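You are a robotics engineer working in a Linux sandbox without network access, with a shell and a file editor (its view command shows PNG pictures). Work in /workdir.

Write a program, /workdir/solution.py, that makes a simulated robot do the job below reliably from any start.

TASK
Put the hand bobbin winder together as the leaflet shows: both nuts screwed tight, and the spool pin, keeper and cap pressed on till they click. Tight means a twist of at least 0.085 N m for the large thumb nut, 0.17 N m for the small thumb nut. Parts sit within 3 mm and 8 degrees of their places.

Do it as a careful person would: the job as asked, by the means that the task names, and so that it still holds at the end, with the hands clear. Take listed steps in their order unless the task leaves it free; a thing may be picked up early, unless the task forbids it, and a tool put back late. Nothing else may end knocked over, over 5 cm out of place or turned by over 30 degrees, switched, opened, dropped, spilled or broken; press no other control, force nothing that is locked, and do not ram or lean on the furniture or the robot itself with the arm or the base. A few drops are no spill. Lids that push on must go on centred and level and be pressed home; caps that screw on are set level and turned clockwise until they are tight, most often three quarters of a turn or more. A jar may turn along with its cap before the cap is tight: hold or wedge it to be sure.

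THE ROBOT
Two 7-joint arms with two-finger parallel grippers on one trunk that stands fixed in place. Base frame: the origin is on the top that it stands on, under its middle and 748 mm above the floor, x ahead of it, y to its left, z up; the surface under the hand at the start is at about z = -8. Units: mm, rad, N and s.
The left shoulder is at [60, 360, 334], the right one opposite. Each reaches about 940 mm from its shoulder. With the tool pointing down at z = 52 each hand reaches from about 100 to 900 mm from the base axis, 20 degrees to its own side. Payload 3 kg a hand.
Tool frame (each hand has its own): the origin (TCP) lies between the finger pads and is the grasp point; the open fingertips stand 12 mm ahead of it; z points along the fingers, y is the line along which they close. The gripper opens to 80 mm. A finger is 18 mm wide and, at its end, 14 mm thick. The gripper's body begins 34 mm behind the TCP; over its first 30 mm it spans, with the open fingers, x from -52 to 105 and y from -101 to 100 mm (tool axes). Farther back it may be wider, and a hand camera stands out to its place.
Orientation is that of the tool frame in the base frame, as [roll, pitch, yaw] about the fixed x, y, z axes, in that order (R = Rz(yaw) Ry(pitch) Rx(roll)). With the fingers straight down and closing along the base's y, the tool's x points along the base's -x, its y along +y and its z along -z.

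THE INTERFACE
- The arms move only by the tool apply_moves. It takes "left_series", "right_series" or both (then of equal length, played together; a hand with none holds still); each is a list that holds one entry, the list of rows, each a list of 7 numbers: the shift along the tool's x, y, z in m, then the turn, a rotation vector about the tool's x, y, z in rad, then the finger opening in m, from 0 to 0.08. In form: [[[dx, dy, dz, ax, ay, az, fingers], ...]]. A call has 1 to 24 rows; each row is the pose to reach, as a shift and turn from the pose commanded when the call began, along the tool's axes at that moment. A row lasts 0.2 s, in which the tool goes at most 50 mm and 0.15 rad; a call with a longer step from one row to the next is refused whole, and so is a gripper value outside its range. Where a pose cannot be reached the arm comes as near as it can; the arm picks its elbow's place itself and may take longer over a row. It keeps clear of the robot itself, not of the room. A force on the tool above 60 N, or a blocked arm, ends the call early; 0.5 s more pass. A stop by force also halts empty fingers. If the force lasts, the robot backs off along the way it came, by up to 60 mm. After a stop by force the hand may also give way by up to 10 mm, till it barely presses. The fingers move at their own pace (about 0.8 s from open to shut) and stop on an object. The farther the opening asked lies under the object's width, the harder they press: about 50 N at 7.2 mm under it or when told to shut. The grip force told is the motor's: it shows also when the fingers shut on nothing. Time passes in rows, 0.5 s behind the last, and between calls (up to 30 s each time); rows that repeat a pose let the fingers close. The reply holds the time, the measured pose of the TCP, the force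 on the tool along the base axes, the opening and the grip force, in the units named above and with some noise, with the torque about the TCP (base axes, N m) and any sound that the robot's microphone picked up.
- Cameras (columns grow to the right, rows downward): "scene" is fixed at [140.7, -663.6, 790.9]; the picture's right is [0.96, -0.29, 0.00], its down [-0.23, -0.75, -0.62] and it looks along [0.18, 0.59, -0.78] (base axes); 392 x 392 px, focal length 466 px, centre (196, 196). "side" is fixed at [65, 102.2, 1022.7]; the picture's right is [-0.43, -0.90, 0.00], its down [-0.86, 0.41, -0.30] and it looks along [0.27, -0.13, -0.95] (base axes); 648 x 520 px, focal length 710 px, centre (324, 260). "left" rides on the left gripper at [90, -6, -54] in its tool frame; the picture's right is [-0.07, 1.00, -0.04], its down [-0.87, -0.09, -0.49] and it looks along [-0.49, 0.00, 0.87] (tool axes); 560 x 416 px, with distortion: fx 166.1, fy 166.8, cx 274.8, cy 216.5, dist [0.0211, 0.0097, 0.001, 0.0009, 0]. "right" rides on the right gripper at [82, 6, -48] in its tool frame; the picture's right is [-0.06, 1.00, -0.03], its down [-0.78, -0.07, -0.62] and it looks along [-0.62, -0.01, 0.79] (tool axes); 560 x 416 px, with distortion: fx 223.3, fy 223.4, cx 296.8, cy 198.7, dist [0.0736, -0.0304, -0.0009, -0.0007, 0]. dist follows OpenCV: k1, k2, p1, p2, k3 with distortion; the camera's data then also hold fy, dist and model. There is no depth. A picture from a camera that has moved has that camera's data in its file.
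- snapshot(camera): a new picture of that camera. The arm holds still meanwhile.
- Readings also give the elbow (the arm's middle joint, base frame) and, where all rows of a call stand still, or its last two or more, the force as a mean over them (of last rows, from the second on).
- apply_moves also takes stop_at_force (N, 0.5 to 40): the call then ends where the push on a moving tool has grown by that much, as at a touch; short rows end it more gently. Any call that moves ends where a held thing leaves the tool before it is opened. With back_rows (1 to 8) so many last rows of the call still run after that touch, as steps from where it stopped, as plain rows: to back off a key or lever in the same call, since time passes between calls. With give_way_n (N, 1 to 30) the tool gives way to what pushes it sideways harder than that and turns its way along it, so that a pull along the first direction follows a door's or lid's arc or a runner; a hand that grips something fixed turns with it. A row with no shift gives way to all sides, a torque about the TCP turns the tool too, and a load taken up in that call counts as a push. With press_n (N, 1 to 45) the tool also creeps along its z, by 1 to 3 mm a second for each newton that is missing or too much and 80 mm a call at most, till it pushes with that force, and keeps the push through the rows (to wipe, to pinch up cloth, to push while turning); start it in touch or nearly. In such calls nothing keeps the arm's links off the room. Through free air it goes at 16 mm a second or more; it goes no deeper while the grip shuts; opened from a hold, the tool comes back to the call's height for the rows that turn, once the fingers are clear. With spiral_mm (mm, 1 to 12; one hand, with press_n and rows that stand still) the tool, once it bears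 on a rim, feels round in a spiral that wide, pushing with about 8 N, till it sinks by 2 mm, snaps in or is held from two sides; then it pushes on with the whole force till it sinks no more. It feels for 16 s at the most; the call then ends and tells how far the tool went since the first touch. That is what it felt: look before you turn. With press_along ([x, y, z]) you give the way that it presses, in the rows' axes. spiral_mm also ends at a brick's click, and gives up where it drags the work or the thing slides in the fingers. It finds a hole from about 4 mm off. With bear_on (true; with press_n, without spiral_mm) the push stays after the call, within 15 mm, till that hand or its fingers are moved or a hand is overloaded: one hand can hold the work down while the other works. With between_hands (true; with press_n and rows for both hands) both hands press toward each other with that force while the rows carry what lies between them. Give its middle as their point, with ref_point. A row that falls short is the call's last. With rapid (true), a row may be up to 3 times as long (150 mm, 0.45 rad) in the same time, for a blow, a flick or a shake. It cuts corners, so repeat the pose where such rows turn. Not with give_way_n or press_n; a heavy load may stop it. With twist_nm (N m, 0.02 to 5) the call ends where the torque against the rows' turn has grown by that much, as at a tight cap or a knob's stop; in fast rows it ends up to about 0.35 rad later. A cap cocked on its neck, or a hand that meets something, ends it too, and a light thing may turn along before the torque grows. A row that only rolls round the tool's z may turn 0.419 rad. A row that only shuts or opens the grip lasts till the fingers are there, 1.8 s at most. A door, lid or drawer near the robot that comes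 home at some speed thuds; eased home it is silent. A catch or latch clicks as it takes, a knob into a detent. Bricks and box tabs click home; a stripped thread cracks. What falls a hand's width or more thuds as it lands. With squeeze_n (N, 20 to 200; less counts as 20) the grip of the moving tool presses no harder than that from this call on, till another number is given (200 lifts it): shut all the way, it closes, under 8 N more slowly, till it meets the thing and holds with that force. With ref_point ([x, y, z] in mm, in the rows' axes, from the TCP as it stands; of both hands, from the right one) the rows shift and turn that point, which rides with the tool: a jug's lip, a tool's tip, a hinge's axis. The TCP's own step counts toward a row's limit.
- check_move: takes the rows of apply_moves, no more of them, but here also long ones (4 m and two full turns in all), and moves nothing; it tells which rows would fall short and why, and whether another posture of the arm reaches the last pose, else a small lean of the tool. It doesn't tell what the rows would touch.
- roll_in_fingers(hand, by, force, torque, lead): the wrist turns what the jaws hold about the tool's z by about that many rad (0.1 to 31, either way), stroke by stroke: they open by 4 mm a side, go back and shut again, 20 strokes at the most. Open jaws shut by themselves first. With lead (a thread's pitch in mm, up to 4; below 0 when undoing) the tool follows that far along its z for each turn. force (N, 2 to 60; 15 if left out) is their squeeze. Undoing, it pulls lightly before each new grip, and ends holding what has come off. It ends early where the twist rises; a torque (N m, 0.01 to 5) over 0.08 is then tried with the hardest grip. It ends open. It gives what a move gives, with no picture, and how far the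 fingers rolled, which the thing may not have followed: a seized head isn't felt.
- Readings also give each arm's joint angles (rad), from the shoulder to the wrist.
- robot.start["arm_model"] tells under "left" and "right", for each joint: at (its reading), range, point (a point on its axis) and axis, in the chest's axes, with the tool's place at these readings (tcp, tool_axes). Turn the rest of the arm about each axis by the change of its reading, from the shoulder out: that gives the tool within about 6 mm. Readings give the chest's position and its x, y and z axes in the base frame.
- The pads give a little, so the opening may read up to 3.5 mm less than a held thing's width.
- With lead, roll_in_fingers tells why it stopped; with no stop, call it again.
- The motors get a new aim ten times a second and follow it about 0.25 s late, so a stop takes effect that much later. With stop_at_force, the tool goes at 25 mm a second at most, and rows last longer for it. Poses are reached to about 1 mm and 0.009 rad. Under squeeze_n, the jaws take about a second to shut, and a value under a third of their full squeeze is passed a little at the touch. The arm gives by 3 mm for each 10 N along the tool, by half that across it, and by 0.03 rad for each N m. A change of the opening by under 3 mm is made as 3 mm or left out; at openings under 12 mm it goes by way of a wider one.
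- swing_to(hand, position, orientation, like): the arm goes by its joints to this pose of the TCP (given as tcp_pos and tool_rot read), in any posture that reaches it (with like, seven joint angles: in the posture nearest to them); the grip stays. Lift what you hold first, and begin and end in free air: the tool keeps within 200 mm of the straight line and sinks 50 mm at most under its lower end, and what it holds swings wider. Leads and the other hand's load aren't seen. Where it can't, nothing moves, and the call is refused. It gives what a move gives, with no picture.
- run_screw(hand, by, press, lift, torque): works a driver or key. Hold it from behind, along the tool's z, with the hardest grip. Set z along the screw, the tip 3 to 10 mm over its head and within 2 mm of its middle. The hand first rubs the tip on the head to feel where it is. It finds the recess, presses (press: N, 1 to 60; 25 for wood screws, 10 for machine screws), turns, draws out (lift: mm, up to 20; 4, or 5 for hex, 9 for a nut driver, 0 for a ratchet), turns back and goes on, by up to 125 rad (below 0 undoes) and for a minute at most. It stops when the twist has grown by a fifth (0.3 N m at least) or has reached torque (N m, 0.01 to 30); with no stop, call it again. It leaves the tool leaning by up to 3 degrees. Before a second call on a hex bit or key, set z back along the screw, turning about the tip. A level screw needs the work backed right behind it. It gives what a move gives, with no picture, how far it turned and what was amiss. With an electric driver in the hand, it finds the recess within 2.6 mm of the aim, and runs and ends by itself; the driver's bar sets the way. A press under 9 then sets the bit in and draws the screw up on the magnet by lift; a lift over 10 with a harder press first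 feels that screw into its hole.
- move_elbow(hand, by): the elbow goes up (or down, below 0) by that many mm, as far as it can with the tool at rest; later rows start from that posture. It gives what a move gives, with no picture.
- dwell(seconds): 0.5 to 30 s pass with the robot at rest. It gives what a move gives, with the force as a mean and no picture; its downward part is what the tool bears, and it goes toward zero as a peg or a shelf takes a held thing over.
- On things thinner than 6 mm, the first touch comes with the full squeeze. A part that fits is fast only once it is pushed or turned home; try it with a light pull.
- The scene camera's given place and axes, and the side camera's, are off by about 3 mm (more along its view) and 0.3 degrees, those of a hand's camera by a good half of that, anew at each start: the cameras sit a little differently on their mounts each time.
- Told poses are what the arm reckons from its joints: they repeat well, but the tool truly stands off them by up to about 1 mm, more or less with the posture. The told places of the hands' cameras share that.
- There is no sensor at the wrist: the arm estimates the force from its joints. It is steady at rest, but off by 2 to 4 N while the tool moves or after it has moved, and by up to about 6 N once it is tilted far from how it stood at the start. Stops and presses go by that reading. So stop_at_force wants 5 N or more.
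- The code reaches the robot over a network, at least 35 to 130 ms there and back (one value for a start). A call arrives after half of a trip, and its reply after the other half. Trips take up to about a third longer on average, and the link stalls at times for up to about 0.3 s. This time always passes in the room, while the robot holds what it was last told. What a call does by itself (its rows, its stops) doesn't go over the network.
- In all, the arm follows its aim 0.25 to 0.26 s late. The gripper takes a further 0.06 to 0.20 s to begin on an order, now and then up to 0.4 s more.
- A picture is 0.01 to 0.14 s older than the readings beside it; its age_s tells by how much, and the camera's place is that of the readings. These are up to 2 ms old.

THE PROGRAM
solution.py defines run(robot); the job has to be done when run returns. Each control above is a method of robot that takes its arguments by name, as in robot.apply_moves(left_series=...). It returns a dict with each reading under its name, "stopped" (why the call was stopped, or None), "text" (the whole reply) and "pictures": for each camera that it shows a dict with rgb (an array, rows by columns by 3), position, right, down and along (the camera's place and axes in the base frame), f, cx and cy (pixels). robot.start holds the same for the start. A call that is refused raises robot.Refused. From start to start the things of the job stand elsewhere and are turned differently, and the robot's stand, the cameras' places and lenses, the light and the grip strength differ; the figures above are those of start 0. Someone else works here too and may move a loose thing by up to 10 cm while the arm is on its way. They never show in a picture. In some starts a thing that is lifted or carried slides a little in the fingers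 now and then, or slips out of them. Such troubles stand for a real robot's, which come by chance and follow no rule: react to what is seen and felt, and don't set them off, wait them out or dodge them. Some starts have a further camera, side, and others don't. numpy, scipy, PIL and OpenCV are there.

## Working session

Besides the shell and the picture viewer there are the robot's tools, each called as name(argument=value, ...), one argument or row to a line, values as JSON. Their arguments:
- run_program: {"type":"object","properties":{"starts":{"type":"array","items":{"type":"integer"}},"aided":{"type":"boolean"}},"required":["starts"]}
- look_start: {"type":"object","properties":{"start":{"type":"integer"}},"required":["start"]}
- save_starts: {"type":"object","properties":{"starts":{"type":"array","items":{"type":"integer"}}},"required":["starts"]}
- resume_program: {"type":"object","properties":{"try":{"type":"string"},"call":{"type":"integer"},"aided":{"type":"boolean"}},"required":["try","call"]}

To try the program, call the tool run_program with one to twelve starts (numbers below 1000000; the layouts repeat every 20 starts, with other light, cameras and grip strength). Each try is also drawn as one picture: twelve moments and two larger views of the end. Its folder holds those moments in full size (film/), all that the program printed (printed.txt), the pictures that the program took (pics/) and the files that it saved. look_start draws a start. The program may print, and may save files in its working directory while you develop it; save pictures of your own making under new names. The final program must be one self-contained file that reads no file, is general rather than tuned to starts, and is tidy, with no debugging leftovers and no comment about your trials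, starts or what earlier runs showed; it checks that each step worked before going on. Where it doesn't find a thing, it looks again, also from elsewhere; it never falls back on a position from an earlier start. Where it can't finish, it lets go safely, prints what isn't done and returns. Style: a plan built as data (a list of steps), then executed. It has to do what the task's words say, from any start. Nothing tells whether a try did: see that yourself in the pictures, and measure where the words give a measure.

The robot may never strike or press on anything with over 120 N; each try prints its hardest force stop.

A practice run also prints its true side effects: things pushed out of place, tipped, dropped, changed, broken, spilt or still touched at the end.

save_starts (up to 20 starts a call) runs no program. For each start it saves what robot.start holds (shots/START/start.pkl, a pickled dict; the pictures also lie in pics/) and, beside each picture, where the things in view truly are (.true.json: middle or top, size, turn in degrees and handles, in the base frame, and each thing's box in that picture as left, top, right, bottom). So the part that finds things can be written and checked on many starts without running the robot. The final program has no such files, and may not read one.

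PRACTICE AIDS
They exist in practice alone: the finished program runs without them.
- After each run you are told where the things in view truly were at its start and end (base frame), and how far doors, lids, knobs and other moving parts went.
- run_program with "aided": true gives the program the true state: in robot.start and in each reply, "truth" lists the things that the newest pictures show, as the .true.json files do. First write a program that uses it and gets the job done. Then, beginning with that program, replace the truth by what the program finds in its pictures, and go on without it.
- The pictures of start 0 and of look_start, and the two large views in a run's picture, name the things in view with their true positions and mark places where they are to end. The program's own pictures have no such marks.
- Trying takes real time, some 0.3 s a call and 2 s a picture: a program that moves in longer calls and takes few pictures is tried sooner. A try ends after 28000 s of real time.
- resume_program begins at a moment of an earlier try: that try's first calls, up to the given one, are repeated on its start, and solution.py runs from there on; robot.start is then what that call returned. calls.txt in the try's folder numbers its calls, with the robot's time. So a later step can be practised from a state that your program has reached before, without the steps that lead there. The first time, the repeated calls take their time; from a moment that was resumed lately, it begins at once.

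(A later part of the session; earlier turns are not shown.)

```bash
cd /workdir && cat src/e_hand.py src/h_run.py && cat tools/x_slide.py build.sh
```

```text
# --------------------------------------------------------------------------- the arms

FINGERS_DOWN = np.diag([-1.0, 1.0, -1.0])
WIDE_OPEN = 80.0
PLAY = 9.0  # the open fingers stand so much wider than a part
HARDEST_PRESS = 45.0  # the most that press_n takes; more comes from the arm's own spring
ARM_GIVE, ARM_SPLAY = 0.44, 0.11  # mm that the tool gives upward and outward for each newton it presses
# The gripper's back, the camera and the wrist, as boxes in the tool frame.
HAND_FITTINGS = np.array([([-52, -45, -110], [-33, 45, -34]), ([33, -38, -110], [114, 38, -32]),
                          ([-58, -58, -270], [58, 58, -110])], float)


def tool_axes(attitude):
    """An attitude is (yaw, tilt, roll). At yaw 0 the camera is on the robot's side; a tilt swings
    the fingers away from the camera, a roll swings them sideways."""
    yaw, tilt, roll = attitude
    return Rotation.from_euler("ZXY", [yaw, roll, -tilt]).as_matrix() @ FINGERS_DOWN


def attitude_of(rot, near):
    """The attitude of a tool with these axes, with the yaw that is nearest to a given one."""
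    yaw, roll, tilt = Rotation.from_matrix(rot @ FINGERS_DOWN).as_euler("ZXY")
    return np.array([near + wrap(yaw - near), -tilt, roll])


def clearance(points, pos, rot, boxes):
    """The least distance from the points to boxes that ride with the tool, up to 40 mm."""
    local = (points - pos) @ rot
    local = local[((local > boxes[:, 0].min(0) - 40) & (local < boxes[:, 1].max(0) + 40)).all(1), None]
    outside = np.maximum(np.maximum(boxes[:, 0] - local, local - boxes[:, 1]), 0)
    return np.sqrt((outside ** 2).sum(-1).min(initial=1600))


class ArmModel:
    """The arm's kinematics, to choose postures and to tell what it reaches."""
    MARGIN = np.array([0.15, 0.1, 0.15, 0.06, 0.15, 0.12, 0.12])
    WRIST = 207.0  # how far the wrist lies behind the TCP

    def __init__(self, start, side):
        model = start["arm_model"][side]
        origin, axes = np.array(start["chest position"]), np.array(start["chest axes"])
        self.sign = 1 if side == "left" else -1
        self.points, self.axes = np.array(model["point"]) @ axes + origin, np.array(model["axis"]) @ axes
        self.tcp, self.tool = np.array(model["tcp"]) @ axes + origin, (np.array(model["tool_axes"]) @ axes).T
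        self.rest, self.shoulder = np.array(model["at"]), self.points[0, :2]
        self.low, self.high = np.array(model["range"]).T + [self.MARGIN, -self.MARGIN]
        self.low[3] = 0.95  # the elbow is not to go straight

    def bearing(self, pos):
        return np.arctan2(pos[1] - self.shoulder[1], pos[0] - self.shoulder[0])

    def outreach(self, pos, attitude):
        """The way from the shoulder out to the wrist, as seen from above."""
        return (pos - self.WRIST * tool_axes(attitude)[:, 2])[:2] - self.shoulder

    def easy_yaw(self, pos):
        """The yaw at which the last joint stands in the middle of its range."""
        return self.bearing(pos) + self.sign * (self.low[6] + self.high[6]) / 2

    def forward(self, joints):
        """The tool's place and axes, and the Jacobian."""
        rot, shift, points, axes = np.eye(3), np.zeros(3), [], []
        for point, axis, step in zip(self.points, self.axes, turn(self.axes * (joints - self.rest)[:, None])):
            points.append(rot @ point + shift)
            axes.append(rot @ axis)
            shift, rot = shift + rot @ (point - step @ point), rot @ step
        pos = rot @ self.tcp + shift
        return pos, rot @ self.tool, np.c_[np.cross(axes, pos - np.array(points)) / 400, axes].T

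    def posture(self, pos, attitude):
        """Joint angles, with the elbow up, that reach a pose; None if there are none."""
        bearing = self.bearing(pos)
        joints = np.array([-self.sign * bearing, 0.3, 0, 2.2, 0, 0.65, self.sign * (attitude[0] - bearing)])
        goal = tool_axes(attitude)
        for _ in range(20):
            here, rot, jacobian = self.forward(joints)
            error = np.r_[(pos - here) / 400, Rotation.from_matrix(goal @ rot.T).as_rotvec()]
            if np.linalg.norm(error) < 2e-3:
                return joints if (joints > self.low).all() and (joints < self.high).all() else None
            jacobian[:, 2] = 0
            step = jacobian.T @ np.linalg.solve(jacobian @ jacobian.T + 1e-3 * np.eye(6), error)
            joints += step * min(1, 0.6 / abs(step).max())
        return None


class Hand:
    """One arm with its gripper and camera. It keeps track of the commanded pose, its aim."""

    def __init__(self, robot, side):
        self.robot, self.side = robot, side
        self.arm = ArmModel(robot.start, side)
        self.mount_error, self.gain = np.zeros(6), np.ones(3)
        self.held, self.held_width = None, 0.0
        self.clicked = False
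        self.note(robot.start)
        self.opening = min(self.width, WIDE_OPEN)
        self.resync()

    def note(self, reply):
        self.time = reply["time"]
        self.pos = np.array(reply[self.side + "_tcp_pos"], float)
        self.rot = Rotation.from_euler("xyz", reply[self.side + "_tool_rot"]).as_matrix()
        self.width = reply[self.side + "_grip_width"]
        self.joints = np.array(reply[self.side + "_joint angles"])
        self.clicked |= bool(re.search("heard:.*(snap|click)", reply["text"]))
        return reply

    def resync(self):
        """Takes the measured pose for the aim, after a call that chose its own way."""
        self.aim, self.aim_rot = self.pos.copy(), self.rot.copy()
        self.attitude = attitude_of(self.rot, self.arm.bearing(self.pos) + self.arm.sign * self.joints[6])

    @property
    def load(self):
        """The held part, in the base frame."""
        return self.held.moved(self.pos, self.rot)

    def boxes(self, opening=None):
        """Boxes round the hand at that opening, or else as it is now and with its load."""
        if opening is not None:
            return np.vstack([hand_boxes(opening), HAND_FITTINGS])
        if self.held is None:
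            return self.boxes(self.opening)
        points = np.vstack([skin(self.held), self.held.pos])
        return np.vstack([self.boxes(self.width), [(points.min(0), points.max(0))]])

    def reaches(self, pos, attitude):
        return (clearance(ROBOT_SKIN, pos, tool_axes(attitude), self.boxes(WIDE_OPEN)) > 2
                and self.arm.posture(pos, attitude) is not None)

    def play(self, poses, **options):
        """Goes through poses (place, axes), one a row."""
        while poses:
            part, poses = poses[:24], poses[24:]
            rows = [[*((pos - self.aim) @ self.aim_rot / 1000),
                     *Rotation.from_matrix(self.aim_rot.T @ rot).as_rotvec(), self.opening / 1000]
                    for pos, rot in part]
            series = {self.side + "_series": [np.array(rows).tolist()]}
            reply = self.note(self.robot.apply_moves(**series, **options))
            self.aim, self.aim_rot = part[-1]
            if reply["stopped"] or np.linalg.norm(self.aim - self.pos) > 20:
                self.resync()
                break
        if self.held and (self.width < self.held_width / 2 or "left the tool" in (reply["stopped"] or "")):
            self.check_hold()
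        return reply

    def check_hold(self):
        """After a slip, the fingers either have the part by a thinner piece above, or have lost it."""
        held, self.held = self.held, None
        self.grip(0)
        tips = held.local([0, 0, 12])[2]
        for r, low, high in PROFILES[held.name]:
            if high > max(low, tips) and -3.5 < self.width - 2 * r * held.scale < 1.5 and self.width > 2:
                self.held, self.held_width = replace(held, pos=held.at(min(tips - low, 0))), self.width
                return
        self.grip(self.held_width + PLAY)
        raise Trouble("it slipped out of the fingers")

    def line(self, start, end, step=35.0):
        """Poses (place, attitude) from one to another, a row apart, that keep off the shoulder.

        A long turn is made upright, since a tilted hand could take the wrist over its dead point.
        """
        def blend(t):
            return a_turn * np.maximum(1 - t * ease, 0) + b_turn * np.maximum(1 - (1 - t) * ease, 0)

        (a, a_turn), (b, b_turn) = start, end
        ease = np.maximum(abs(b_turn[0] - a_turn[0]) * np.array([0, 1, 1]), 1)
        swept = 10 * np.linalg.norm(np.diff(blend(np.linspace(0, 1, 11)[:, None]), axis=0), axis=1).max()
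        count = int(np.ceil(max(np.linalg.norm(b - a) / step, swept / 0.11, 1)))
        nearest = min(330, *(np.linalg.norm(self.arm.outreach(*pose)) for pose in (start, end)))
        for t in np.linspace(0, 1, count + 1)[1:]:
            pos, attitude = a + t * (b - a), blend(t)
            out = self.arm.outreach(pos, attitude)
            pos[:2] += unit(out) * max(nearest - np.linalg.norm(out), 0)
            yield pos, attitude

    def move(self, pos, attitude=None, step=35.0, rest=0, **options):
        """Goes to a pose by step mm a row and stays there for rest rows."""
        goal = np.array(pos, float), self.attitude if attitude is None else np.array(attitude, float)
        poses = [(p, tool_axes(a)) for p, a in self.line((self.aim, self.attitude), goal, step)]
        self.attitude = goal[1]
        reply = self.play(poses + poses[-1:] * rest, **options)
        return self.move(*goal, step, rest, **options) if "left the tool" in (reply["stopped"] or "") else reply

    def settle(self, place, point=np.zeros(3), tolerance=0.25, back=UP):
        """Brings a point of the tool to a place; tells whether it got there.

        The joints stick, so each try comes in afresh.
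        """
        goal = place - tool_axes(self.attitude) @ point
        for gain in (1, 0.6, 0.6, 0.5, 0.5, 0.4, 0.4):
            poses = [(goal + back * height, tool_axes(self.attitude)) for height in (6, 6, 4, 2, 0, 0)]
            if self.play(poses, stop_at_force=14)["stopped"]:
                return False
            error = place - self.pos - self.rot @ point
            if np.linalg.norm(error * (1, 1, 0.4)) < tolerance:
                break
            goal = goal + gain * np.clip(error, -4, 4)
        return np.linalg.norm(error) < 3

    def descend(self, pos, back=UP):
        """Brings the open fingers down round a part."""
        if (self.move(pos + 6 * back, step=5, stop_at_force=12)["stopped"]
                or not self.settle(pos, tolerance=0.45, back=back)):
            raise Trouble("the hand met something on its way down")

    def swing(self, pos, attitude, like=None):
        """Goes to a pose by the joints, to get a posture like that one or else the usual. The tool strays on the way."""
        like = self.arm.posture(pos, attitude) if like is None else like
        if like is not None and abs(like - self.joints).max() > 0.35:
            with suppress(self.robot.Refused):
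                self.note(self.robot.swing_to(
                    hand=self.side, position=pos.tolist(), like=like.tolist(),
                    orientation=Rotation.from_matrix(tool_axes(attitude)).as_euler("xyz").tolist()))
                self.resync()

    def grip(self, opening, **options):
        self.opening = float(np.clip(opening, 0, WIDE_OPEN))
        return self.play([(self.aim, self.aim_rot)] * 3, **options)

    def let_go(self, opening):
        self.held = None
        self.grip(opening)

    def press(self, forces, depth=np.inf):
        """Pushes straight down with one force after the other, till it clicks or has sunk so deep, and eases off."""
        place, start = self.pos.copy(), self.aim.copy()
        outward = np.r_[unit(place[:2] - self.arm.shoulder), 0]
        for force, growth in zip(forces, np.diff([0, *forces])):
            aim = self.aim + 0.5 * (place - self.pos) * (1, 1, 0) - ARM_SPLAY * growth * outward
            if force <= HARDEST_PRESS:
                reply = self.play([(aim, self.aim_rot)] * 6, press_n=force, press_along=(-self.aim_rot[2]).tolist())
            else:
                reply = self.play([(aim - ARM_GIVE * growth * UP, self.aim_rot)] * 6)
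            if self.clicked or reply["stopped"] or place[2] - self.pos[2] > depth:
                break
        self.aim[2] = self.pos[2] - ARM_GIVE * reply[self.side + "_ft_force"][2]
        self.move([*start[:2], self.pos[2]], step=3, rest=1)
        self.resync()

    def push(self, force, slide=np.zeros(3), **options):
        """Pushes straight down, and slides sideways meanwhile."""
        places = np.linspace(self.aim, self.aim + slide, 6 + int(np.linalg.norm(slide) / 5))
        self.play([(pos, self.aim_rot) for pos in places],
                  press_n=force, press_along=(-self.aim_rot[2]).tolist(), **options)
        self.resync()

    def swivel(self, pos, yaw):
        """Turns the open, upright hand about its own axis."""
        rows = int(abs(yaw - self.attitude[0]) / 0.35) + 2
        yaws, self.attitude = np.linspace(self.attitude[0], yaw, rows), np.array([yaw, 0, 0])
        self.play([(pos, tool_axes((each, 0, 0))) for each in (*yaws, yaw)])

    def twist(self, angle, squeeze):
        """Grips a nut, turns it a little and lets go. Returns the torque that it bore.

        The reading drifts with each move of the arm, so that of the opened hand is taken for its zero.
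        """
        opening, key = self.opening, self.side + "_moment"
        self.grip(0, squeeze_n=squeeze)
        loaded = self.play([(self.aim, self.aim_rot @ turn([0, 0, angle * row / 5])) for row in range(1, 6)])
        return loaded[key][2] - self.grip(opening)[key][2]

    def roll(self, angle, lead):
        """Turns a nut with a light grip. Tells whether the twist rose."""
        reply = self.note(self.robot.roll_in_fingers(hand=self.side, by=angle, force=15, torque=0.07, lead=lead))
        self.opening = self.width
        self.resync()
        if "nothing" in reply["text"] or "passed its limit" in reply["text"]:
            self.grip(WIDE_OPEN / 2)
            raise Trouble("the fingers lost it while turning")
        return "rose" in reply["text"]

    def look(self):
        picture = self.robot.snapshot(camera=self.side)["pictures"][self.side]
        return View(picture, self.pos, self.rot, self.width, self.mount_error, self.gain, self.held and self.load)


# --------------------------------------------------------------------------- the plan

@dataclass(eq=False)
class Step:
    """One part to put on. Heights are nominal; those of its foot are over the board."""
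    part: str
    post: str
    entry: float             # its foot's height when it meets the post
    rest: float              # ... when a light push has brought it down
    seat: float              # ... when it is home
    grip: float              # the fingertips' height over its foot
    side_grips: tuple = ()   # where along it to take it when it lies on its side
    squeeze: float = 200.0
    twist: float = 0.0       # N m at which a nut counts as tight
    lead: float = 0.0        # the pitch of a nut's thread
    turn_grip: float = 0.0   # the fingertips' height over a nut's seat while they turn it
    clicks: bool = False


PLAN = [
    Step("crank wheel", "axle", 77, 34.6, 34.6, grip=16),
    Step("large thumb nut", "axle", 77, 73, 65.5, grip=3, twist=0.085, lead=1.25, turn_grip=7.5),
    Step("drive spindle", "bush", 35.6, 21.8, 21.8, grip=31, side_grips=(18, 35, 58)),
    Step("long-arm bobbin", "bush", 87.5, 68.5, 68, grip=1.5),
    Step("bobbin keeper", "bush", 87.5, 80, 78.4, grip=3, clicks=True),
    Step("tension disc", "stud", 72.7, 34.8, 34.8, grip=-1.5),
    Step("tension disc", "stud", 72.7, 40.2, 39.7, grip=-1),
    Step("tension spring", "stud", 72.7, 44.6, 44.6, grip=3, squeeze=20),
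    Step("small thumb nut", "stud", 72.7, 67, 60.8, grip=4, twist=0.17, lead=1.0, turn_grip=4),
    Step("spool pin", "socket", 34.8, 27.5, 22.2, grip=76, side_grips=(42, 18, 56, 85), clicks=True),
    Step("large spool", "socket", 120.3, 45.7, 45.2, grip=35, side_grips=(14, 48)),
    Step("spool cap", "socket", 120.3, 109.5, 107, grip=4.5, clicks=True),
]


def run(robot):
    job = Job(robot, PLAN)
    try:
        job.look_around()
        for step in PLAN:
            job.carry_out(step)
        print("The winder is put together.")
    except job.mishaps as trouble:
        print(f"Stopped: {trouble}. Not done:", ", ".join(step.part for step in PLAN if step not in job.done))
    if job.scene:
        job.free_hands()

def _run(robot):
    job=Job(robot,PLAN); job.look_around(); sc=job.scene
    global next_stance
    ns=next_stance
    for i in (8,1,3,4,7,11,9):
        st=PLAN[i]; dl('STEP',st.part); job.sweeps=[0]
        next_stance=lambda *a,**k:min(slide_stances(*a,**k),key=lambda s:s.cost,default=None)
        try:
            part,s=job.approach(st); h=s.hand; p=part.middle
            job.touch_down(s); h.push(8,s.slide); part.pos+=s.slide
            h.move(h.aim+70*UP,step=10); h.grip(80); h.look()
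            dl('SLID',st.part,h.side,s.attitude,s.slide.round(),_tr(st.part,part.middle))
            if i==8:
                next_stance=ns; h=job.fetch(st); dl('SLID fetched',h.width); job.set_down(h)
        except job.mishaps as e: dl('SLID fail',st.part,e)
        job.free_hands()
#!/bin/sh
# ./build.sh        -> final solution.py ; ./build.sh dev [extra.py] -> with the development harness
cd /workdir; cat src/[a-z]_*.py > solution.py
[ "$1" = dev ] && cat tools/dev.py $2 >> solution.py
python3 -m py_compile solution.py && rm -rf __pycache__; wc -l solution.py
```

```bash
cd /workdir && cat src/a_kit.py src/d_scene.py
```

```text
"""Puts the hand bobbin winder together. Units: mm, rad, N, s."""
import re
from contextlib import suppress
from dataclasses import dataclass, replace
from itertools import islice, product

import cv2
import numpy as np
from scipy.optimize import least_squares
from scipy.spatial.distance import cdist
from scipy.spatial.transform import Rotation

# --------------------------------------------------------------------------- the kit
# Shapes are stacks of upright cylinders (radius, bottom, top) at nominal size; one of no
# height is a ring drawn on a face, such as the mouth of a bore. The scale is measured.

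PROFILES = {
    "crank wheel": [(54.6, 1, 11.8), (13, 11.8, 30), (4.2, 30, 30), (50.9, 11.8, 11.8)],
    "large thumb nut": [(14.65, 2.5, 14), (4.2, 14, 14)],
    "drive spindle": [(3, 0, 15.3), (13, 15.3, 24.6), (9, 24.6, 45.7), (3, 45.7, 66)],
    "long-arm bobbin": [(12.4, 0.2, 1.2), (11.6, 1.2, 10.2), (12.4, 10.2, 11.2), (4.1, 11.2, 11.2)],
    "bobbin keeper": [(3.1, 0.8, 0.8), (8, 0.8, 14.3)],
    "tension disc": [(17, 1, 4.9), (4.2, 4.9, 4.9)],
    "tension spring": [(7.2, 1.5, 15.6), (5.6, 15.6, 15.6)],
    "small thumb nut": [(12.55, 4, 14), (3.2, 14, 14)],
    "spool pin": [(3.9, 0, 13), (18.7, 13, 22.7), (3, 22.7, 98.5)],
    "large spool": [(20, 0.5, 62), (3.9, 62, 62)],
    "spool cap": [(16, 1.5, 3), (8.9, 3, 17), (3.1, 17, 17)],
    "holder": [(11, 0.5, 18.5), (4, 18.5, 18.5)],
}
HEIGHT = {name: max(top for _, _, top in rows) for name, rows in PROFILES.items()}
RADIUS = {name: max(r for r, _, _ in rows) for name, rows in PROFILES.items()}
SHAFTS = ("drive spindle", "spool pin")
LONG = (*SHAFTS, "large spool")  # long enough for two hands
# These can lie on their side, too.
SQUAT = ("spool cap", "bobbin keeper", "tension spring", "long-arm bobbin", "large thumb nut", "small thumb nut")
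# How far a part leans when it is propped up: the pin on its own stub, a flat part on an edge.
PROPPED = {"spool pin": 0.7, "crank wheel": 0.22, "tension disc": 0.25, "long-arm bobbin": 0.25,
           "large thumb nut": 0.25, "small thumb nut": 0.25, "spool cap": 0.25}

# Tints are (log red/green, log blue/green, log brightness), as mean and spread, once the
# camera is balanced on the base plate. A face is the radius and height of what shows from above.
PLATE_COLOUR = (170, 165, 140)
BOARD_SPREAD = 0.1, 0.12, 0.45
PAPER_TINT = (0.0, -0.05, 5.15), (0.06, 0.06, 0.45)
LOOKS = {
    "crank wheel": ((51, 12), (0.85, -0.1, 4.4), (0.3, 0.45, 0.5)),
    "long-arm bobbin": ((12, 11), (-0.63, 0.49, 4.6), (0.3, 0.2, 0.5)),
    "spool cap": ((16, 6), (-0.85, 0.02, 4.4), (0.3, 0.2, 0.5)),
    "bobbin keeper": ((8, 14), (0.59, -0.9, 4.65), (0.2, 0.7, 0.5)),
    "small thumb nut": ((12.5, 14), (0.21, -1.1, 4.5), (0.13, 0.45, 0.5)),
    "large spool": ((20, 62), (0.0, -0.08, 5.4), (0.07, 0.08, 0.4)),
    "tension disc": ((17, 5), (-0.02, -0.03, 5.05), (0.07, 0.07, 0.45)),
    "large thumb nut": ((14.5, 14), (-0.03, 0.0, 4.15), (0.08, 0.08, 0.4)),
    "spool pin": ((18, 22), (-0.03, -0.01, 4.1), (0.1, 0.1, 1.2)),
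    "drive spindle": ((10, 42), (-0.02, -0.02, 4.5), (0.08, 0.08, 0.7)),
    "tension spring": ((7.5, 13), (-0.05, -0.02, 4.4), (0.1, 0.1, 0.9)),
    "holder": ((11, 18), (0.18, -0.35, 5.0), (0.1, 0.2, 0.4)),
}

# The base, in its own frame: x along it toward the wheel, z up from the board.
PLATE_HALF, PLATE_CORNER, PLATE_TOP = (119.7, 65.8), 14.5, 21.0
POSTS = {
    "axle": ((50.0, 4.1), [(11.85, PLATE_TOP, 34.6), (3.9, 34.6, 77.0)]),
    "bush": ((-12.15, -24.95), [(8.65, PLATE_TOP, 35.6), (3.85, 35.6, 35.6)]),
    "stud": ((-80.0, -33.85), [(8.85, PLATE_TOP, 34.6), (2.9, 34.6, 72.7)]),
    "socket": ((-85.0, 34.05), [(10.75, PLATE_TOP, 34.8), (3.95, 34.8, 34.8)]),
}
CRANK_ARM, CRANK_RADIUS, CRANK_TOP = 43.0, 6.5, 37.0
BOARD_THICKNESS, PEG_HEIGHT = 10.0, 12.0
LEAFLET_HALF, LEAFLET_HEIGHT, LEAFLET_LEAN = 210.0, 268.0, 0.48

UP = np.array([0.0, 0.0, 1.0])


class Trouble(Exception):
    """A step did not go as it should."""


def unit(v):
    return v / np.maximum(np.linalg.norm(v, axis=-1, keepdims=True), 1e-9)


def turn(vector):
    return Rotation.from_rotvec(vector).as_matrix()


def wrap(angle):
    return (angle + np.pi) % (2 * np.pi) - np.pi


def lattice(*axes):
    return np.stack(np.meshgrid(*axes, indexing="ij"), -1).reshape(-1, len(axes))


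def stack(profile, x=0.0, y=0.0, z=0.0):
    """Rows (x, y, radius, bottom, top) of a profile that stands at x, y, z."""
    return np.array([(x, y, r, z + low, z + high) for r, low, high in profile], float)


def outer_radius(name, low, high):
    """A part's largest radius between two heights."""
    return max(r for r, bottom, top in PROFILES[name] if bottom < high and top > low)


@dataclass(eq=False)
class Body:
    """A shape at a pose: its foot's place, its axes and its scale."""
    name: str
    pos: np.ndarray
    rot: np.ndarray
    scale: float
    rows: np.ndarray = None

    def __post_init__(self):
        self.pos = np.array(self.pos, float)
        if self.rows is None:
            self.rows = stack(PROFILES[self.name])

    def world(self, points):
        return self.scale * np.asarray(points, float) @ self.rot.T + self.pos

    def local(self, points):
        return (np.asarray(points, float) - self.pos) @ self.rot / self.scale

    def flat(self, places):
        """Places on the work top in the frame of an upright body."""
        return (places[..., :2] - self.pos[:2]) @ self.rot[:2, :2] / self.scale

    def at(self, height):
        return self.world([0, 0, height])

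    @property
    def axis(self):
        return self.rot[:, 2]

    @property
    def middle(self):
        return self.at(HEIGHT[self.name] / 2)

    @property
    def top(self):
        return self.at(HEIGHT[self.name])

    @property
    def lying(self):
        return self.lean > 0.8

    @property
    def lean(self):
        return np.arccos(np.clip(self.axis[2], -1, 1))

    def moved(self, pos, rot):
        """The body, given in a frame at that pose, in the frame's parent."""
        return replace(self, pos=pos + rot @ self.pos, rot=rot @ self.rot)

    def seen_from(self, pos, rot):
        return self.moved(-pos @ rot, rot.T)



# --------------------------------------------------------------------------- the work place

def skin(body, spacing=5.0):
    """Points on the tops and sides of a body's cylinders."""
    points = []
    for x, y, r, low, high in body.rows[body.rows[:, 4] > body.rows[:, 3]]:
        rings = [(r, z) for z in np.arange(high, low, -2 * spacing)]
        for radius, z in rings + [(inner, high) for inner in np.arange(r - 2 * spacing, 0, -2 * spacing)]:
            angle = np.linspace(0, 2 * np.pi, int(2 * np.pi * radius / spacing) + 4, endpoint=False)
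            points.append(np.c_[x + radius * np.cos(angle), y + radius * np.sin(angle), np.full_like(angle, z)])
    return body.world(np.vstack(points))


def crank(angles):
    """Rows for the wheel's handle at these angles."""
    return np.array([(CRANK_ARM * np.cos(a), CRANK_ARM * np.sin(a), CRANK_RADIUS, 12, CRANK_TOP) for a in angles])


def with_handle(wheel, chart):
    """The wheel with its handle, which stands where the wheel looks the least red."""
    handles = crank(np.arange(0, 2 * np.pi, 0.07))
    cells = np.round((wheel.world(handles[:, [0, 1, 4]])[:, :2] - chart.grid[0, 0]) / chart.PITCH)
    cells = np.clip(cells.astype(int), 0, np.array(chart.covered.shape) - 1)
    red = cv2.blur(chart.tints(wheel.at(CRANK_TOP - 20)[2]) @ (1, 0, 1), (4, 4))
    return replace(wheel, rows=np.vstack([wheel.rows, handles[red[tuple(cells.T)].argmin()]]))


def propped(body):
    """Poses in which a thing that was taken for upright leans to one side or another."""
    lean, face = PROPPED[body.name], LOOKS[body.name][0][1]
    lowest = min(low * np.cos(lean) - r * np.sin(lean) for r, low, _ in PROFILES[body.name])
    for heading in np.linspace(0, 2 * np.pi, int(6 + 14 * lean), endpoint=False):
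        rot = turn([lean * np.cos(heading), lean * np.sin(heading), 0])
        yield replace(body, pos=body.pos - body.scale * np.r_[face * rot[:2, 2], lowest], rot=rot)


def slid(body):
    """Poses along a lying thing's axis, where one of its rims is easily taken for another."""
    return [replace(body, pos=body.at(along) + rise * UP) for along, rise in lattice((0, -8, 8), (0, -4, 4))]


def lying_pose(name, ground=np.zeros_like):
    """The height of a lying part's middle, and how its axis dips toward its top.

    ground tells the height under the points so far along it from the middle.
    """
    along, radius = np.vstack([lattice(np.linspace(low, high, 9) - HEIGHT[name] / 2, [r])
                               for r, low, high in PROFILES[name]]).T
    floor = ground(along)
    return min(((floor + radius * np.cos(dip) + along * np.sin(dip)).max(), dip) for dip in np.arange(-0.5, 0.5, 0.01))


def ribbing(spring, view):
    """How strongly the brightness ripples along a spring's axis, as it should from coil to coil."""
    x, y, _ = spring.local(view.pos)
    angle, height = np.meshgrid(np.arctan2(y, x) + np.linspace(-0.8, 0.8, 9), np.arange(2.5, 14.6, 0.75))
    side = spring.world(np.stack([7 * np.cos(angle), 7 * np.sin(angle), height], -1))
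    grey = view.sample(view.project(side)).mean((1, 2)) + 1
    return np.median(abs(grey[4:] - 2 * grey[2:-2] + grey[:-4])) / grey.mean()


ROBOT = Body("robot", np.zeros(3), np.eye(3), 1.0,
             np.array([(60, 360, 108, 0, 330), (60, -360, 108, 0, 330), (0, 0, 90, 0, 330)], float))
ROBOT_SKIN = skin(ROBOT, 15)


class Scene:
    """What is known of the board, the leaflet, the base and the things round it."""

    def __init__(self, base, views):
        self.base, self.level, self.scale = base, base.pos[2], base.scale
        self.loose, self.fixtures, self.mounted, self.shunned = [], [], [], []
        chart = Chart(views)
        tints = chart.tints(self.level)
        ring = abs((abs(base.flat(chart.grid)) - PLATE_HALF).max(-1) - 28) < 12
        green = likeness(cv2.blur(tints, (3, 3)), np.median(tints[ring], 0), BOARD_SPREAD) > 0.15
        green = cv2.morphologyEx(green.astype(np.uint8), cv2.MORPH_OPEN, np.ones((5, 5)))
        rims = cv2.findContours(green, cv2.RETR_EXTERNAL, cv2.CHAIN_APPROX_NONE)[0]
        if not rims:
            raise Trouble("the board was not found")
        rim = max(rims, key=cv2.contourArea)[:, 0]
        middle, size, degrees = cv2.minAreaRect(chart.grid[rim[:, 1], rim[:, 0]].astype(np.float32))
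        self.board = Body("board", [*middle, self.level], turn([0, 0, np.radians(degrees)]), 1.0, ())
        self.board_half = np.array(size) / 2 + 4.5
        self.leaflet = self.find_leaflet(chart)

    def find_leaflet(self, chart):
        """A frame at the middle of the leaflet's lower edge, with y away from the robot."""
        table = self.level - BOARD_THICKNESS
        paper = cv2.morphologyEx(likeness(chart.tints(table + 5), *PAPER_TINT), cv2.MORPH_CLOSE, np.ones((5, 5)))
        beyond = ~self.on_board(chart.grid) & self.on_board(chart.grid - (220, 0))
        strips = chart.matches(paper, lambda u, v: (abs(u) < LEAFLET_HALF) & (abs(v) < 12),
                               np.arange(-0.3, 0.31, 0.02) - np.pi / 2, 3, beyond)
        _, place, heading = min((strip for strip in strips if strip[0] >= 0.75 * strips[0][0]),
                                key=lambda strip: np.linalg.norm(strip[1] - self.board.pos[:2]))
        rot = turn([0, 0, heading])
        return Body("leaflet", [*place, table] - 12 * rot[:, 1], rot, 1.0, ())

    def on_board(self, places):
        return (abs(self.board.flat(places)) < self.board_half).all(-1)

    def ground(self, places):
        """The height of the table, the board or the base plate at these places."""
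        on_plate = (abs(self.base.flat(places)) < PLATE_HALF).all(-1)
        return self.level + self.scale * np.where(on_plate, PLATE_TOP, -BOARD_THICKNESS * ~self.on_board(places))

    def levels(self, place):
        """The heights that a thing may stand at: near an edge there are two."""
        return set(self.ground(place[:2] + lattice((-7, 7), (-7, 7))))

    def posts(self, without=None):
        return [replace(self.base, name=name, pos=self.base.world([*place, 0]), rows=stack(profile))
                for name, (place, profile) in POSTS.items() if name != without]

    def seat(self, step):
        """The step's part as it sits when it is home."""
        return Body(step.part, self.base.world([*POSTS[step.post][0], step.seat]), np.eye(3), self.scale)

    def assembly(self, without=None):
        return [self.seat(step) for step in self.mounted if step is not without]

    def vacant(self, places, others):
        """Which places are not taken by the robot, the leaflet, the posts or the other things."""
        behind = self.leaflet.flat(places)
        free = (abs(behind[..., 0]) > LEAFLET_HALF + 0.25 * behind[..., 1]) | (behind[..., 1] < 0)
        for x, y, r, _, _ in ROBOT.rows:
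            free &= (abs(places - (x, y)) > r + 15).any(-1)
        for other in others + self.posts() + self.assembly():
            for _, _, r, low, high in other.rows[~other.rows[:, :2].any(1)]:
                for z in np.arange(low, high, 8) if other.lying else [low]:
                    free &= np.linalg.norm(places - other.at(z)[:2], axis=-1) > r + 6
        return free

    def laid(self, name, place, heading):
        """A part that lies on its side with its middle over a place, maybe across an edge."""
        rot = turn([0, 0, heading])
        height, dip = lying_pose(name, lambda along: self.ground(place + np.outer(along, self.scale * rot[:2, 0]))
                                 / self.scale)
        rot = rot @ turn([0, np.pi / 2 + dip, 0])
        return Body(name, np.r_[place, 0] + self.scale * (height * UP - HEIGHT[name] / 2 * rot[:, 2]), rot, self.scale)

    def guesses(self, name, chart, allowed, lying):
        """Poses at which the map shows the thing's colour and shape, each with its contrast."""
        (radius, face), *look = LOOKS[name]
        scale, ground, half = self.scale, self.ground(chart.grid), HEIGHT[name] / 2
        if not lying:
            for stand in (0, PEG_HEIGHT) if name == "tension disc" else (0,):
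                values = likeness(chart.tints(ground + (stand + face) * scale), *look)
                for contrast, place, _ in chart.matches(values, lambda u, v: np.hypot(u, v) < radius * scale,
                                                        count=3, allowed=allowed):
                    for level in self.levels(place):
                        yield contrast, Body(name, [*place, level + stand * scale], np.eye(3), scale)
            return

        def side(u, v):
            return np.any([(abs(v) < r * scale) & (abs(u / scale + half - (low + high) / 2) < (high - low) / 2)
                           for r, low, high in PROFILES[name]], 0)

        values = likeness(chart.tints(ground + scale * lying_pose(name)[0]), *look)
        for contrast, place, heading in chart.matches(values, side, np.arange(0, 2 * np.pi, 0.13), 3, allowed):
            for flip in (0, np.pi):
                yield contrast, self.laid(name, place, heading + flip)

    def measure(self, body, views, others):
        """Fits a loose thing to the nearest views that show it."""
        views = sorted((view for view in views if view.sees(np.array([body.middle, body.top])).any()),
                       key=lambda view: np.linalg.norm(view.pos - body.middle))[:4]
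        others = others + self.assembly()
        if body.lean > 0.05:
            large = body.name in LONG and any(np.linalg.norm(view.pos - body.middle) < 190 for view in views)
            reaches = (14, 10) * large + (7, 5, 3, 2, 1.5)
            return fit(body, views, (3, 3, 5), (0.1, 0.1, 0.1), reaches=reaches, others=others)
        reaches = (9, 6, 4, 2.5, 1.5) if RADIUS[body.name] > 19 else (4, 2.5, 1.5)
        return fit(body, views, (3, 3, 4 if body.name in SHAFTS else 0.6), reaches=reaches, others=others)

    def best_fit(self, guesses, views, others):
        return best_of(self.measure(guess, views, others) for guess in guesses)

    def measure_closely(self, body, views, others):
        """Fits a thing from several guesses round its place. Only now it shows for sure whether a squat one lies."""
        if body.lean > 0.05 and not (body.lying and body.name in SQUAT):
            return self.best_fit(slid(body), views, others)
        name, place = body.name, body.middle[:2]
        levels = self.levels(place) if body.lying else self.levels(place) | {body.pos[2]}
        found, share = self.best_fit([replace(body, pos=[*place + offset, level], rot=np.eye(3)) for level in levels
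                                      for offset in [(0, 0), *lattice((-2.5, 2.5), (-2.5, 2.5))]], views, others)
        if share < 0.6 and name in PROPPED:
            leaning = self.best_fit(propped(found if body.lying else body), views, others)
            if leaning[1] > max(share + 0.15, 0.55):
                found, share = leaning
        if name in SQUAT and (body.lying or share < 0.6):
            guesses = [self.laid(name, place, heading) for heading in np.linspace(0, 2 * np.pi, 15, endpoint=False)]
            fits = [self.measure(guess, views, others) for guess in guesses + [body] * bool(body.lying)]
            if best_of(fits)[1] > share:
                coiled = views[-2:] if name == "tension spring" else []
                return max(fits, key=lambda result: result[1] + sum(ribbing(result[0], view) for view in coiled))
        return found, share

    def find(self, name, chart, others):
        """The thing of that name which the chart shows apart from the others, or None."""
        def rate(contrast, body, share):
            plain = share > 0.72 or share > 0.45 and contrast * share > 0.14
            if plain and contrast * share > rated[-1][0] and self.vacant(body.middle[:2], taken):
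                rated.append((contrast * share, share, body))

        taken = others if name == "tension disc" else others + self.fixtures
        allowed = self.vacant(chart.grid, taken) & chart.covered
        rated = [(0.04, 0.0, None)]
        for lying in (False, True) if name in LONG + SQUAT else (False,):
            for contrast, guess in self.guesses(name, chart, allowed, lying):
                contrast *= 1.0 if lying == (name == "spool pin") else 0.75
                if contrast > rated[-1][0]:
                    rate(contrast, *self.best_fit(slid(guess)[::3] if lying and name in SHAFTS else [guess],
                                                  chart.views, others))
        _, share, body = rated[-1]
        if share < 0.62 and name in PROPPED:
            for contrast, guess in self.guesses(name, chart, allowed, False):
                leaning = self.best_fit(propped(guess), chart.views, others) if contrast > 0.1 else (None, 0.0)
                if leaning[1] > max(share + 0.08, 0.55):
                    body, share = leaning
        return with_handle(body, chart) if body and name == "crank wheel" else body

    def take_stock(self, views, names):
        """Finds these things in views of the whole work top; those still at their places are kept."""
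        chart, names = Chart(views), sorted(names, key=list(LOOKS).index)
        self.loose = [body for body in self.loose if self.measure(body, views, [])[1] > 0.5]
        for name in names:
            missing = names.count(name) > sum(body.name == name for body in self.loose)
            body = missing and self.find(name, chart, self.loose)
            if body:
                self.loose.append(body)

    def note_fixtures(self):
        """The empty holders and the pegs under the discs belong to the board."""
        self.fixtures = [Body("holder", [*body.pos[:2], self.level], np.eye(3), self.scale) for body in self.loose
                         if body.name == "holder" or body.name == "tension disc" and body.pos[2] > self.level + 5]
        self.loose = [body for body in self.loose if body.name != "holder"]

    def follow(self, body, views, reach):
        """Finds a known thing again near its last place. Returns it, or None if it is gone."""
        others = [other for other in self.loose if other is not body]
        found, share = self.measure_closely(body, views, others)
        sure = share > (0.68 if found.lying and not body.lying else 0.55)
        if not sure or body.name == "crank wheel":
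            reach += max(RADIUS[body.name], HEIGHT[body.name] / 2)
            chart = Chart(views, body.middle[:2] - reach, body.middle[:2] + reach)
            spotted = self.find(body.name, chart, others)
            if spotted and spotted.name in SQUAT:
                spotted = self.measure_closely(spotted, views, others)[0]
            found = spotted or (found if sure else None)
        self.loose = others + [found] * bool(found)
        return found

    def follow_neighbours(self, part, views):
        """Updates the things round a part; one that the views don't show stays where it was."""
        for body in list(self.loose):
            near = body is not part and np.linalg.norm(body.middle - part.middle) < 170
            if near and sum(view.sees(body.middle) for view in views) > 1:
                if self.measure(body, views, [part])[1] < 0.3 and not self.follow(body, views, 110):
                    self.loose.append(body)

    def obstacles(self, without=None, post=None):
        """Points on all that a hand could hit, but for one loose thing or what is on one post."""
        bodies = [body for body in self.loose if body is not without]
        bodies += self.fixtures + self.posts(without=post)
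        for step in self.mounted:
            if step.post != post:
                bodies.append(self.seat(step))
                if step.part == "crank wheel":
                    bodies.append(replace(bodies[-1], rows=crank(np.arange(0, 2 * np.pi, 0.26))))
        plate = lattice(*[np.linspace(-half, half, int(half / 5)) for half in PLATE_HALF], [PLATE_TOP])
        sheet = lattice(np.linspace(-LEAFLET_HALF, LEAFLET_HALF, 29), np.arange(0, 200, 14.0),
                        np.linspace(0, LEAFLET_HEIGHT, 21))
        sheet = sheet[(sheet[:, 1] == 0) | (abs(sheet[:, 0]) == LEAFLET_HALF)]
        sheet[:, 1] += sheet[:, 2] * np.tan(LEAFLET_LEAN)
        return np.vstack([*map(skin, bodies), self.base.world(plate), self.leaflet.world(sheet[sheet[:, 1] < 200])])
```

```bash
cd /workdir && ls; cat dv; ls -d */051* */*051* 2>/dev/null; cat tools/dev.py
```

```text
build.sh
dv
old
pics
py
runs
shots
solution.py
src
start0
tools
v
#!/bin/sh
# dv RUN [from-pattern]: compact dev log
sed -n "/${2:-STEP}/,\$p" /workdir/runs/$1/dev.txt | grep -v "^    \|^  File" | sed 's/apply_moves //; s/  */ /g; s/\[ /[/g; s/, /,/g; s/; the commanded pose is now the measured one//' | cut -c1-${W:-210}
runs/051_start175
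runs/051_start175
runs/051_start181
runs/051_start181
runs/051_start183
runs/051_start183
runs/051_start198
runs/051_start198


# ======================= development harness =======================
import pickle, time as _t, traceback
np.set_printoptions(precision=2, suppress=True, linewidth=200)
class _Log:
    def __init__(s): s.n=0; s.f=open('log.pkl','wb')
    def __len__(s): return s.n
    def append(s,e):
        n,b,V=e; s.n+=1
        pickle.dump((n,b.__dict__,[{**v.__dict__,'rgb':cv2.imencode('.png',v.rgb,[cv2.IMWRITE_PNG_COMPRESSION,1])[1],'image':None,'load':v.load and v.load.__dict__,'gain':v.image[::4,::4].mean((0,1))/np.maximum(v.rgb[::4,::4].mean((0,1)),1e-6)} for v in V]),s.f); s.f.flush()
LOG=_Log(); _F=open('dev.txt','w'); _S=dict(t=0,n=0,truth=[])
def dl(*a):
    print('%4.0f #%d'%(_S['t'],_S['n']),*a,file=_F,flush=True)
def _extra(r):
    return ' | '.join(re.sub(r' in row.*force on the tool changed.*',' by force',l)[:230] for l in r['text'].split('\n') if not re.match(r'(left_|right_|chest|time|stops so far|head pan|left joints|right joints)',l))
class Spy:
    def __init__(s,robot): s._r=robot; s.start=robot.start; s.Refused=robot.Refused
    def __getattr__(s,name):
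        f=getattr(s._r,name)
        def g(**k):
            r=f(**k); _S['n']+=1; _S['t']=r.get('time',_S['t'])
            if r.get('truth'): _S['truth']=r['truth']
            if name!='snapshot':
                side=k.get('hand') or ('left' if 'left_series' in k else 'right'); e=_extra(r)
                o={a:b for a,b in k.items() if a in('press_n','spiral_mm','squeeze_n','twist_nm') and b!=45 or a=='press_n'}
                if e or o or name!='apply_moves': dl('   ',name,side,o or '',r[side+'_tcp_pos'],'F',r[side+'_ft_force'],'M',r[side+'_moment'][2],'w',r[side+'_grip_width'],e)
            return r
        return g
def wrapm(cls,name,after=None,before=None):
    f=getattr(cls,name)
    def g(*a,**k):
        if before: before(*a,**k)
        r=f(*a,**k)
        if after: after(r,*a,**k)
        return r
    setattr(cls,name,g)
def _tr(name,p):
    T=[t for t in _S['truth'] if t['name']==name]
    if not T: return ''
    t=min(T,key=lambda t:np.linalg.norm(t['centre']-p)); return 'TRUE-est %s tilt %s'%((t['centre']-p).round(1),t['tilt'])
_fit=fit
def fit(body,views,*a,**k):
    import sys
    r=_fit(body,views,*a,**k); who=sys._getframe(1).f_code.co_name
    if who not in('measure','<listcomp>','find_base','sight_load'):
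        LOG.append((who+' '+body.name,r[0],views))
        d=r[0].pos-body.pos; w=Rotation.from_matrix(r[0].rot@body.rot.T).as_rotvec()*100
        if body.name!='base': d=r[0].middle-body.middle
        if who=='sight_load': d=d@views[0].tool; w=w@views[0].tool
        dl('  fit',len(LOG)-1,who,body.name,'d',d,'w',w,'q %.2f'%r[1],'s %.4f'%r[0].scale if body.name=='base' else _tr(body.name,r[0].middle))
    return r
def _follow(r,sc,body,views,*a,**k):
    LOG.append(('follow '+body.name,r or body,views)); dl('  follow',len(LOG)-1,body.name,body.middle,'GONE' if r is None else '%s ax %s q %.2f %s'%(r.middle-body.middle,r.axis,sc.measure(r,views,[])[1],_tr(body.name,r.middle)))
wrapm(Scene,'follow',_follow)
wrapm(Scene,'take_stock',lambda r,sc,views,names:(LOG.append(('stock',sc.base,views)),dl('stock',len(LOG)-1,len(sc.loose),'of',len(names),[(b.name[-8:],*b.middle.round().astype(int).tolist(),*'L'*bool(b.lying)) for b in sc.loose])))
wrapm(Job,'carry_out',before=lambda j,st:dl('STEP',st.part))
wrapm(Job,'approach',lambda r,*a:dl('  stance',r[1].hand.side,r[1].pos,r[1].attitude,'cost %.1f'%r[1].cost))
wrapm(Job,'close_on',lambda r,j,h,*a:dl('  held',h.held.pos,'tilt %.3f'%upright_tilt(h.held)))
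wrapm(Job,'lower',lambda r,j,h,st:dl('  lowered',j.scene.base.local(h.load.pos),'rest',st.rest,h.attitude))
wrapm(Job,'press_home',lambda r,j,h,st,*a:h.held and dl('  pressed',j.scene.base.local(h.load.pos),'seat',st.seat))
def _inhand(r,h):
    T=[t for t in _S['truth'] if h.held is not None and t['name']==h.held.name]
    if T:
        t=min(T,key=lambda t:np.linalg.norm(t['centre']-h.load.middle)); d=(t['centre']-h.load.middle-3.7*UP*(t['name']=='crank wheel'))@h.rot
        if np.linalg.norm(d)>1.8 or abs(t['tilt']-np.degrees(np.arccos(h.load.axis[2])))>2.5: dl('  INHAND true-kin (tool)',d.round(1),'tilt',t['tilt'],'kin %.0f'%np.degrees(np.arccos(h.load.axis[2])))
wrapm(Hand,'look',_inhand)
def _sl(j,h,v): _S['hp']=h.held.pos.copy(); LOG.append(('load '+h.held.name,h.load,[v]))
wrapm(Job,'sight_load',lambda r,j,h,v:dl('  sight_load',len(LOG)-1,h.held.pos-_S['hp']),_sl)
_print=print
def print(*a,**k):
    _print(*a,**k)
    if not k: dl('PRINT',*a)
wrapm(Hand,'play',lambda r,h,*a,**k: np.linalg.norm(h.aim-h.pos)>5 and dl('    off aim',h.side,h.pos-h.aim,h.pos,h.attitude,h.joints))
wrapm(Job,'carry_out',lambda r,j,st:_S.setdefault('ok',[]).append(st.part))
_run=run
def run(robot):
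    t0=_t.time()
    try: _run(Spy(robot))
    except Exception as e:
        dl(traceback.format_exc()); print('EXC',repr(e)[:200])
    finally:
        print('confirmed',len(_S.get('ok',[])),'real %.0f cpu %.0f mem %d'%(_t.time()-t0,_t.process_time(),__import__('resource').getrusage(0).ru_maxrss/1024))
def _tw(r,h,*a):
    T={t['name']:t['yaw'] for t in _S['truth']}; n='small thumb nut' if a[0]>0.07 else 'large thumb nut'
    dl('  TWIST %.2f'%r,a[1],((T[n]-T['winder base'])%360,T['winder base']) if n in T and 'winder base' in T else '')
wrapm(Hand,'twist',_tw)
wrapm(Job,'tighten',lambda r,*a:dl('  TIGHT',r))
```

```bash
cd /workdir && grep -h "SLID" runs/051*/dev.txt | cut -c1-170; echo; sed -n '/STEP small thumb/,/STEP large/p' runs/051_start181/dev.txt | cut -c1-260 | head -24
```

```text
 147 #78 SLID small thumb nut left [-1.16  0.3   0.  ] [13. 32.  0.] TRUE-est [ 2.1 -5.3  0.3] tilt 0
 165 #92 SLID fetched 22.0
 228 #116 SLID large thumb nut left [-3.13  0.    0.  ] [32. 13.  0.] TRUE-est [-6.4 -4.2  0.6] tilt 0
 285 #139 SLID long-arm bobbin left [-2.28  0.    0.  ] [-13.  32.   0.] TRUE-est [ 2.3 -4.1 -1. ] tilt 0
 343 #164 SLID bobbin keeper right [1.95 0.   0.  ] [35.  0.  0.] TRUE-est [-31.4   1.2   0.3] tilt 0
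 408 #185 SLID tension spring right [-0.53 -0.6   0.  ] [13. 32.  0.] TRUE-est [-0.8 -0.6  0.3] tilt 0
 457 #203 SLID spool cap right [0.65 0.   0.  ] [13. 32.  0.] TRUE-est [ -4.7 -13.9  -0.1] tilt 0
 501 #222 SLID spool pin left [-1.15  0.    0.  ] [ -0. -35.   0.] TRUE-est [11.9 22.9  0.1] tilt 102
 161 #77 SLID small thumb nut left [-0.66  0.    0.  ] [35.  0.  0.] TRUE-est [-71.2 -73.8   1.3] tilt 0
 206 #103 SLID fetched 22.2
 270 #129 SLID large thumb nut left [-1.9  0.   0. ] [-32.  13.   0.] TRUE-est [ 4.8 -3.8  1. ] tilt 0
 326 #153 SLID long-arm bobbin left [-2.02  0.    0.  ] [-13.  32.   0.] TRUE-est [ 0.2 -2.2  0.8] tilt 0
 373 #175 SLID bobbin keeper right [0.88 0.   0.  ] [35.  0.  0.] TRUE-est [-22.1   0.5   1.7] tilt 0
 424 #193 SLID tension spring left [-0.82  0.    0.  ] [13. 32.  0.] TRUE-est [-0.1 -2.5  2. ] tilt 0
 474 #215 SLID spool cap left [-1.95  0.    0.  ] [35.  0.  0.] TRUE-est [-12.4  -2.4   1.8] tilt 0
 545 #237 SLID spool pin left [-0.25 -0.3   0.  ] [35.  0.  0.] TRUE-est [-25.8   2.4   0.5] tilt 109
 158 #81 SLID small thumb nut left [-2.35  0.    0.  ] [-35.   0.   0.] TRUE-est [15.4 -0.3 -0.4] tilt 0
 181 #96 SLID fetched 22.9
 235 #122 SLID large thumb nut right [1.01 0.   0.  ] [ 25. -25.   0.] TRUE-est [-3.   4.1  0.6] tilt 0
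 293 #145 SLID long-arm bobbin right [2.04 0.   0.  ] [-13. -32.   0.] TRUE-est [ 7.9 17.5 -0.3] tilt 0
 340 #167 SLID bobbin keeper right [0.71 0.   0.  ] [ 25. -25.   0.] TRUE-est [-5.8  6.9  0.7] tilt 0
 398 #190 SLID tension spring right [2.38 0.   0.  ] [-25. -25.   0.] TRUE-est [ 0.9  0.7 -0.2] tilt 0
 465 #215 SLID spool cap left [-1.99  0.    0.  ] [-13.  32.   0.] TRUE-est [ 1.1 -0.1  0.6] tilt 0
 523 #237 SLID spool pin left [-0.73  0.    0.  ] [ 13. -32.   0.] TRUE-est [-11.   15.9   0.3] tilt 94
 160 #78 SLID small thumb nut right [0.9 0.  0. ] [35.  0.  0.] TRUE-est [-2.2 -0.2  1. ] tilt 0
 176 #90 SLID fetched 23.8
 241 #113 SLID large thumb nut left [-1.99  0.    0.  ] [-13.  32.   0.] TRUE-est [0.5 0.3 1.7] tilt 0
 294 #135 SLID long-arm bobbin left [-1.19  0.    0.  ] [25. 25.  0.] TRUE-est [-0.2 -1.8 -0.2] tilt 0
 343 #158 SLID bobbin keeper right [0.99 0.   0.  ] [ 25. -25.   0.] TRUE-est [-3.2  2.5  1.3] tilt 0
 393 #177 SLID tension spring left [-2.12  0.    0.  ] [ 0. 35.  0.] TRUE-est [ 2.1 -5.   0.5] tilt 0
 448 #199 SLID spool cap left [-1.99  0.    0.  ] [-13.  32.   0.] TRUE-est [-0.6 -1.4  0.4] tilt 0
 508 #221 SLID spool pin left [-0.57  0.    0.  ] [32. 13.  0.] TRUE-est [-18.1 -14.1   0.3] tilt 95

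  96 #63 STEP small thumb nut
 129 #64     swing_to right  [359.7, -619.6, 290.5] F [0.4, -0.8, 0.2] M 0.14 w 80.0 
 134 #70   follow 3 small thumb nut [415.06 403.89  10.  ] [ 0.11 -0.12  0.65] ax [0. 0. 1.] q 0.85 TRUE-est [ 0.8 -0.8  1.3] tilt 0
 134 #70   stance left [415.17 403.77  29.17] [-0.66  0.    0.  ] cost 4.7
 157 #74     apply_moves left {'press_n': 8} [423.2, 404.4, 17.8] F [1.4, -1.5, -0.9] M 0.11 w 0.0 stopped in row 5 (left hand): the force on the tool passed its limit at 60 N (the readings are from after the stop); the commanded pose is now the measured one
 161 #77 SLID small thumb nut left [-0.66  0.    0.  ] [35.  0.  0.] TRUE-est [-71.2 -73.8   1.3] tilt 0
 167 #83   follow 4 small thumb nut [450.17 403.77  10.65] [-70.56 -75.43  -1.24] ax [0. 0. 1.] q 0.81 TRUE-est [-0.6  1.7  2.6] tilt 0
 179 #86     swing_to left  [360.6, 619.7, 289.4] F [0.9, 0.0, 0.1] M 0.14 w 80.0 
 181 #87     swing_to right  [359.3, -619.5, 290.8] F [0.5, 1.1, -0.4] M 0.25 w 80.0 
 190 #90     swing_to right  [378.7, 328.1, 139.1] F [0.3, -0.2, -0.5] M 0.01 w 80.0 
 194 #96   follow 5 small thumb nut [379.62 328.34   9.41] [-0.66  1.5   2.37] ax [0. 0. 1.] q 0.83 TRUE-est [0.  0.2 0.2] tilt 0
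 194 #96   stance right [378.95 329.84  20.99] [ 2.52 -0.    0.  ] cost 2.4
 205 #102     apply_moves right {'squeeze_n': 200.0} [379.4, 329.8, 21.0] F [1.5, -0.5, 0.1] M 0.11 w 22.2 
 205 #102   held [-0.42  0.   15.73] tilt -0.002
 206 #103 SLID fetched 22.2
 212 #105     apply_moves right  [368.0, 350.0, 21.0] F [0.8, -0.1, 1.0] M 0.19 w 22.2 stopped by force
 227 #111     swing_to right  [359.5, -620.4, 289.6] F [-0.6, -0.2, 0.5] M 0.11 w 34.2 
 230 #113     swing_to right  [360.1, -620.0, 290.0] F [0.0, 0.9, -0.5] M 0.2 w 34.2 
 230 #113 STEP large thumb nut
```

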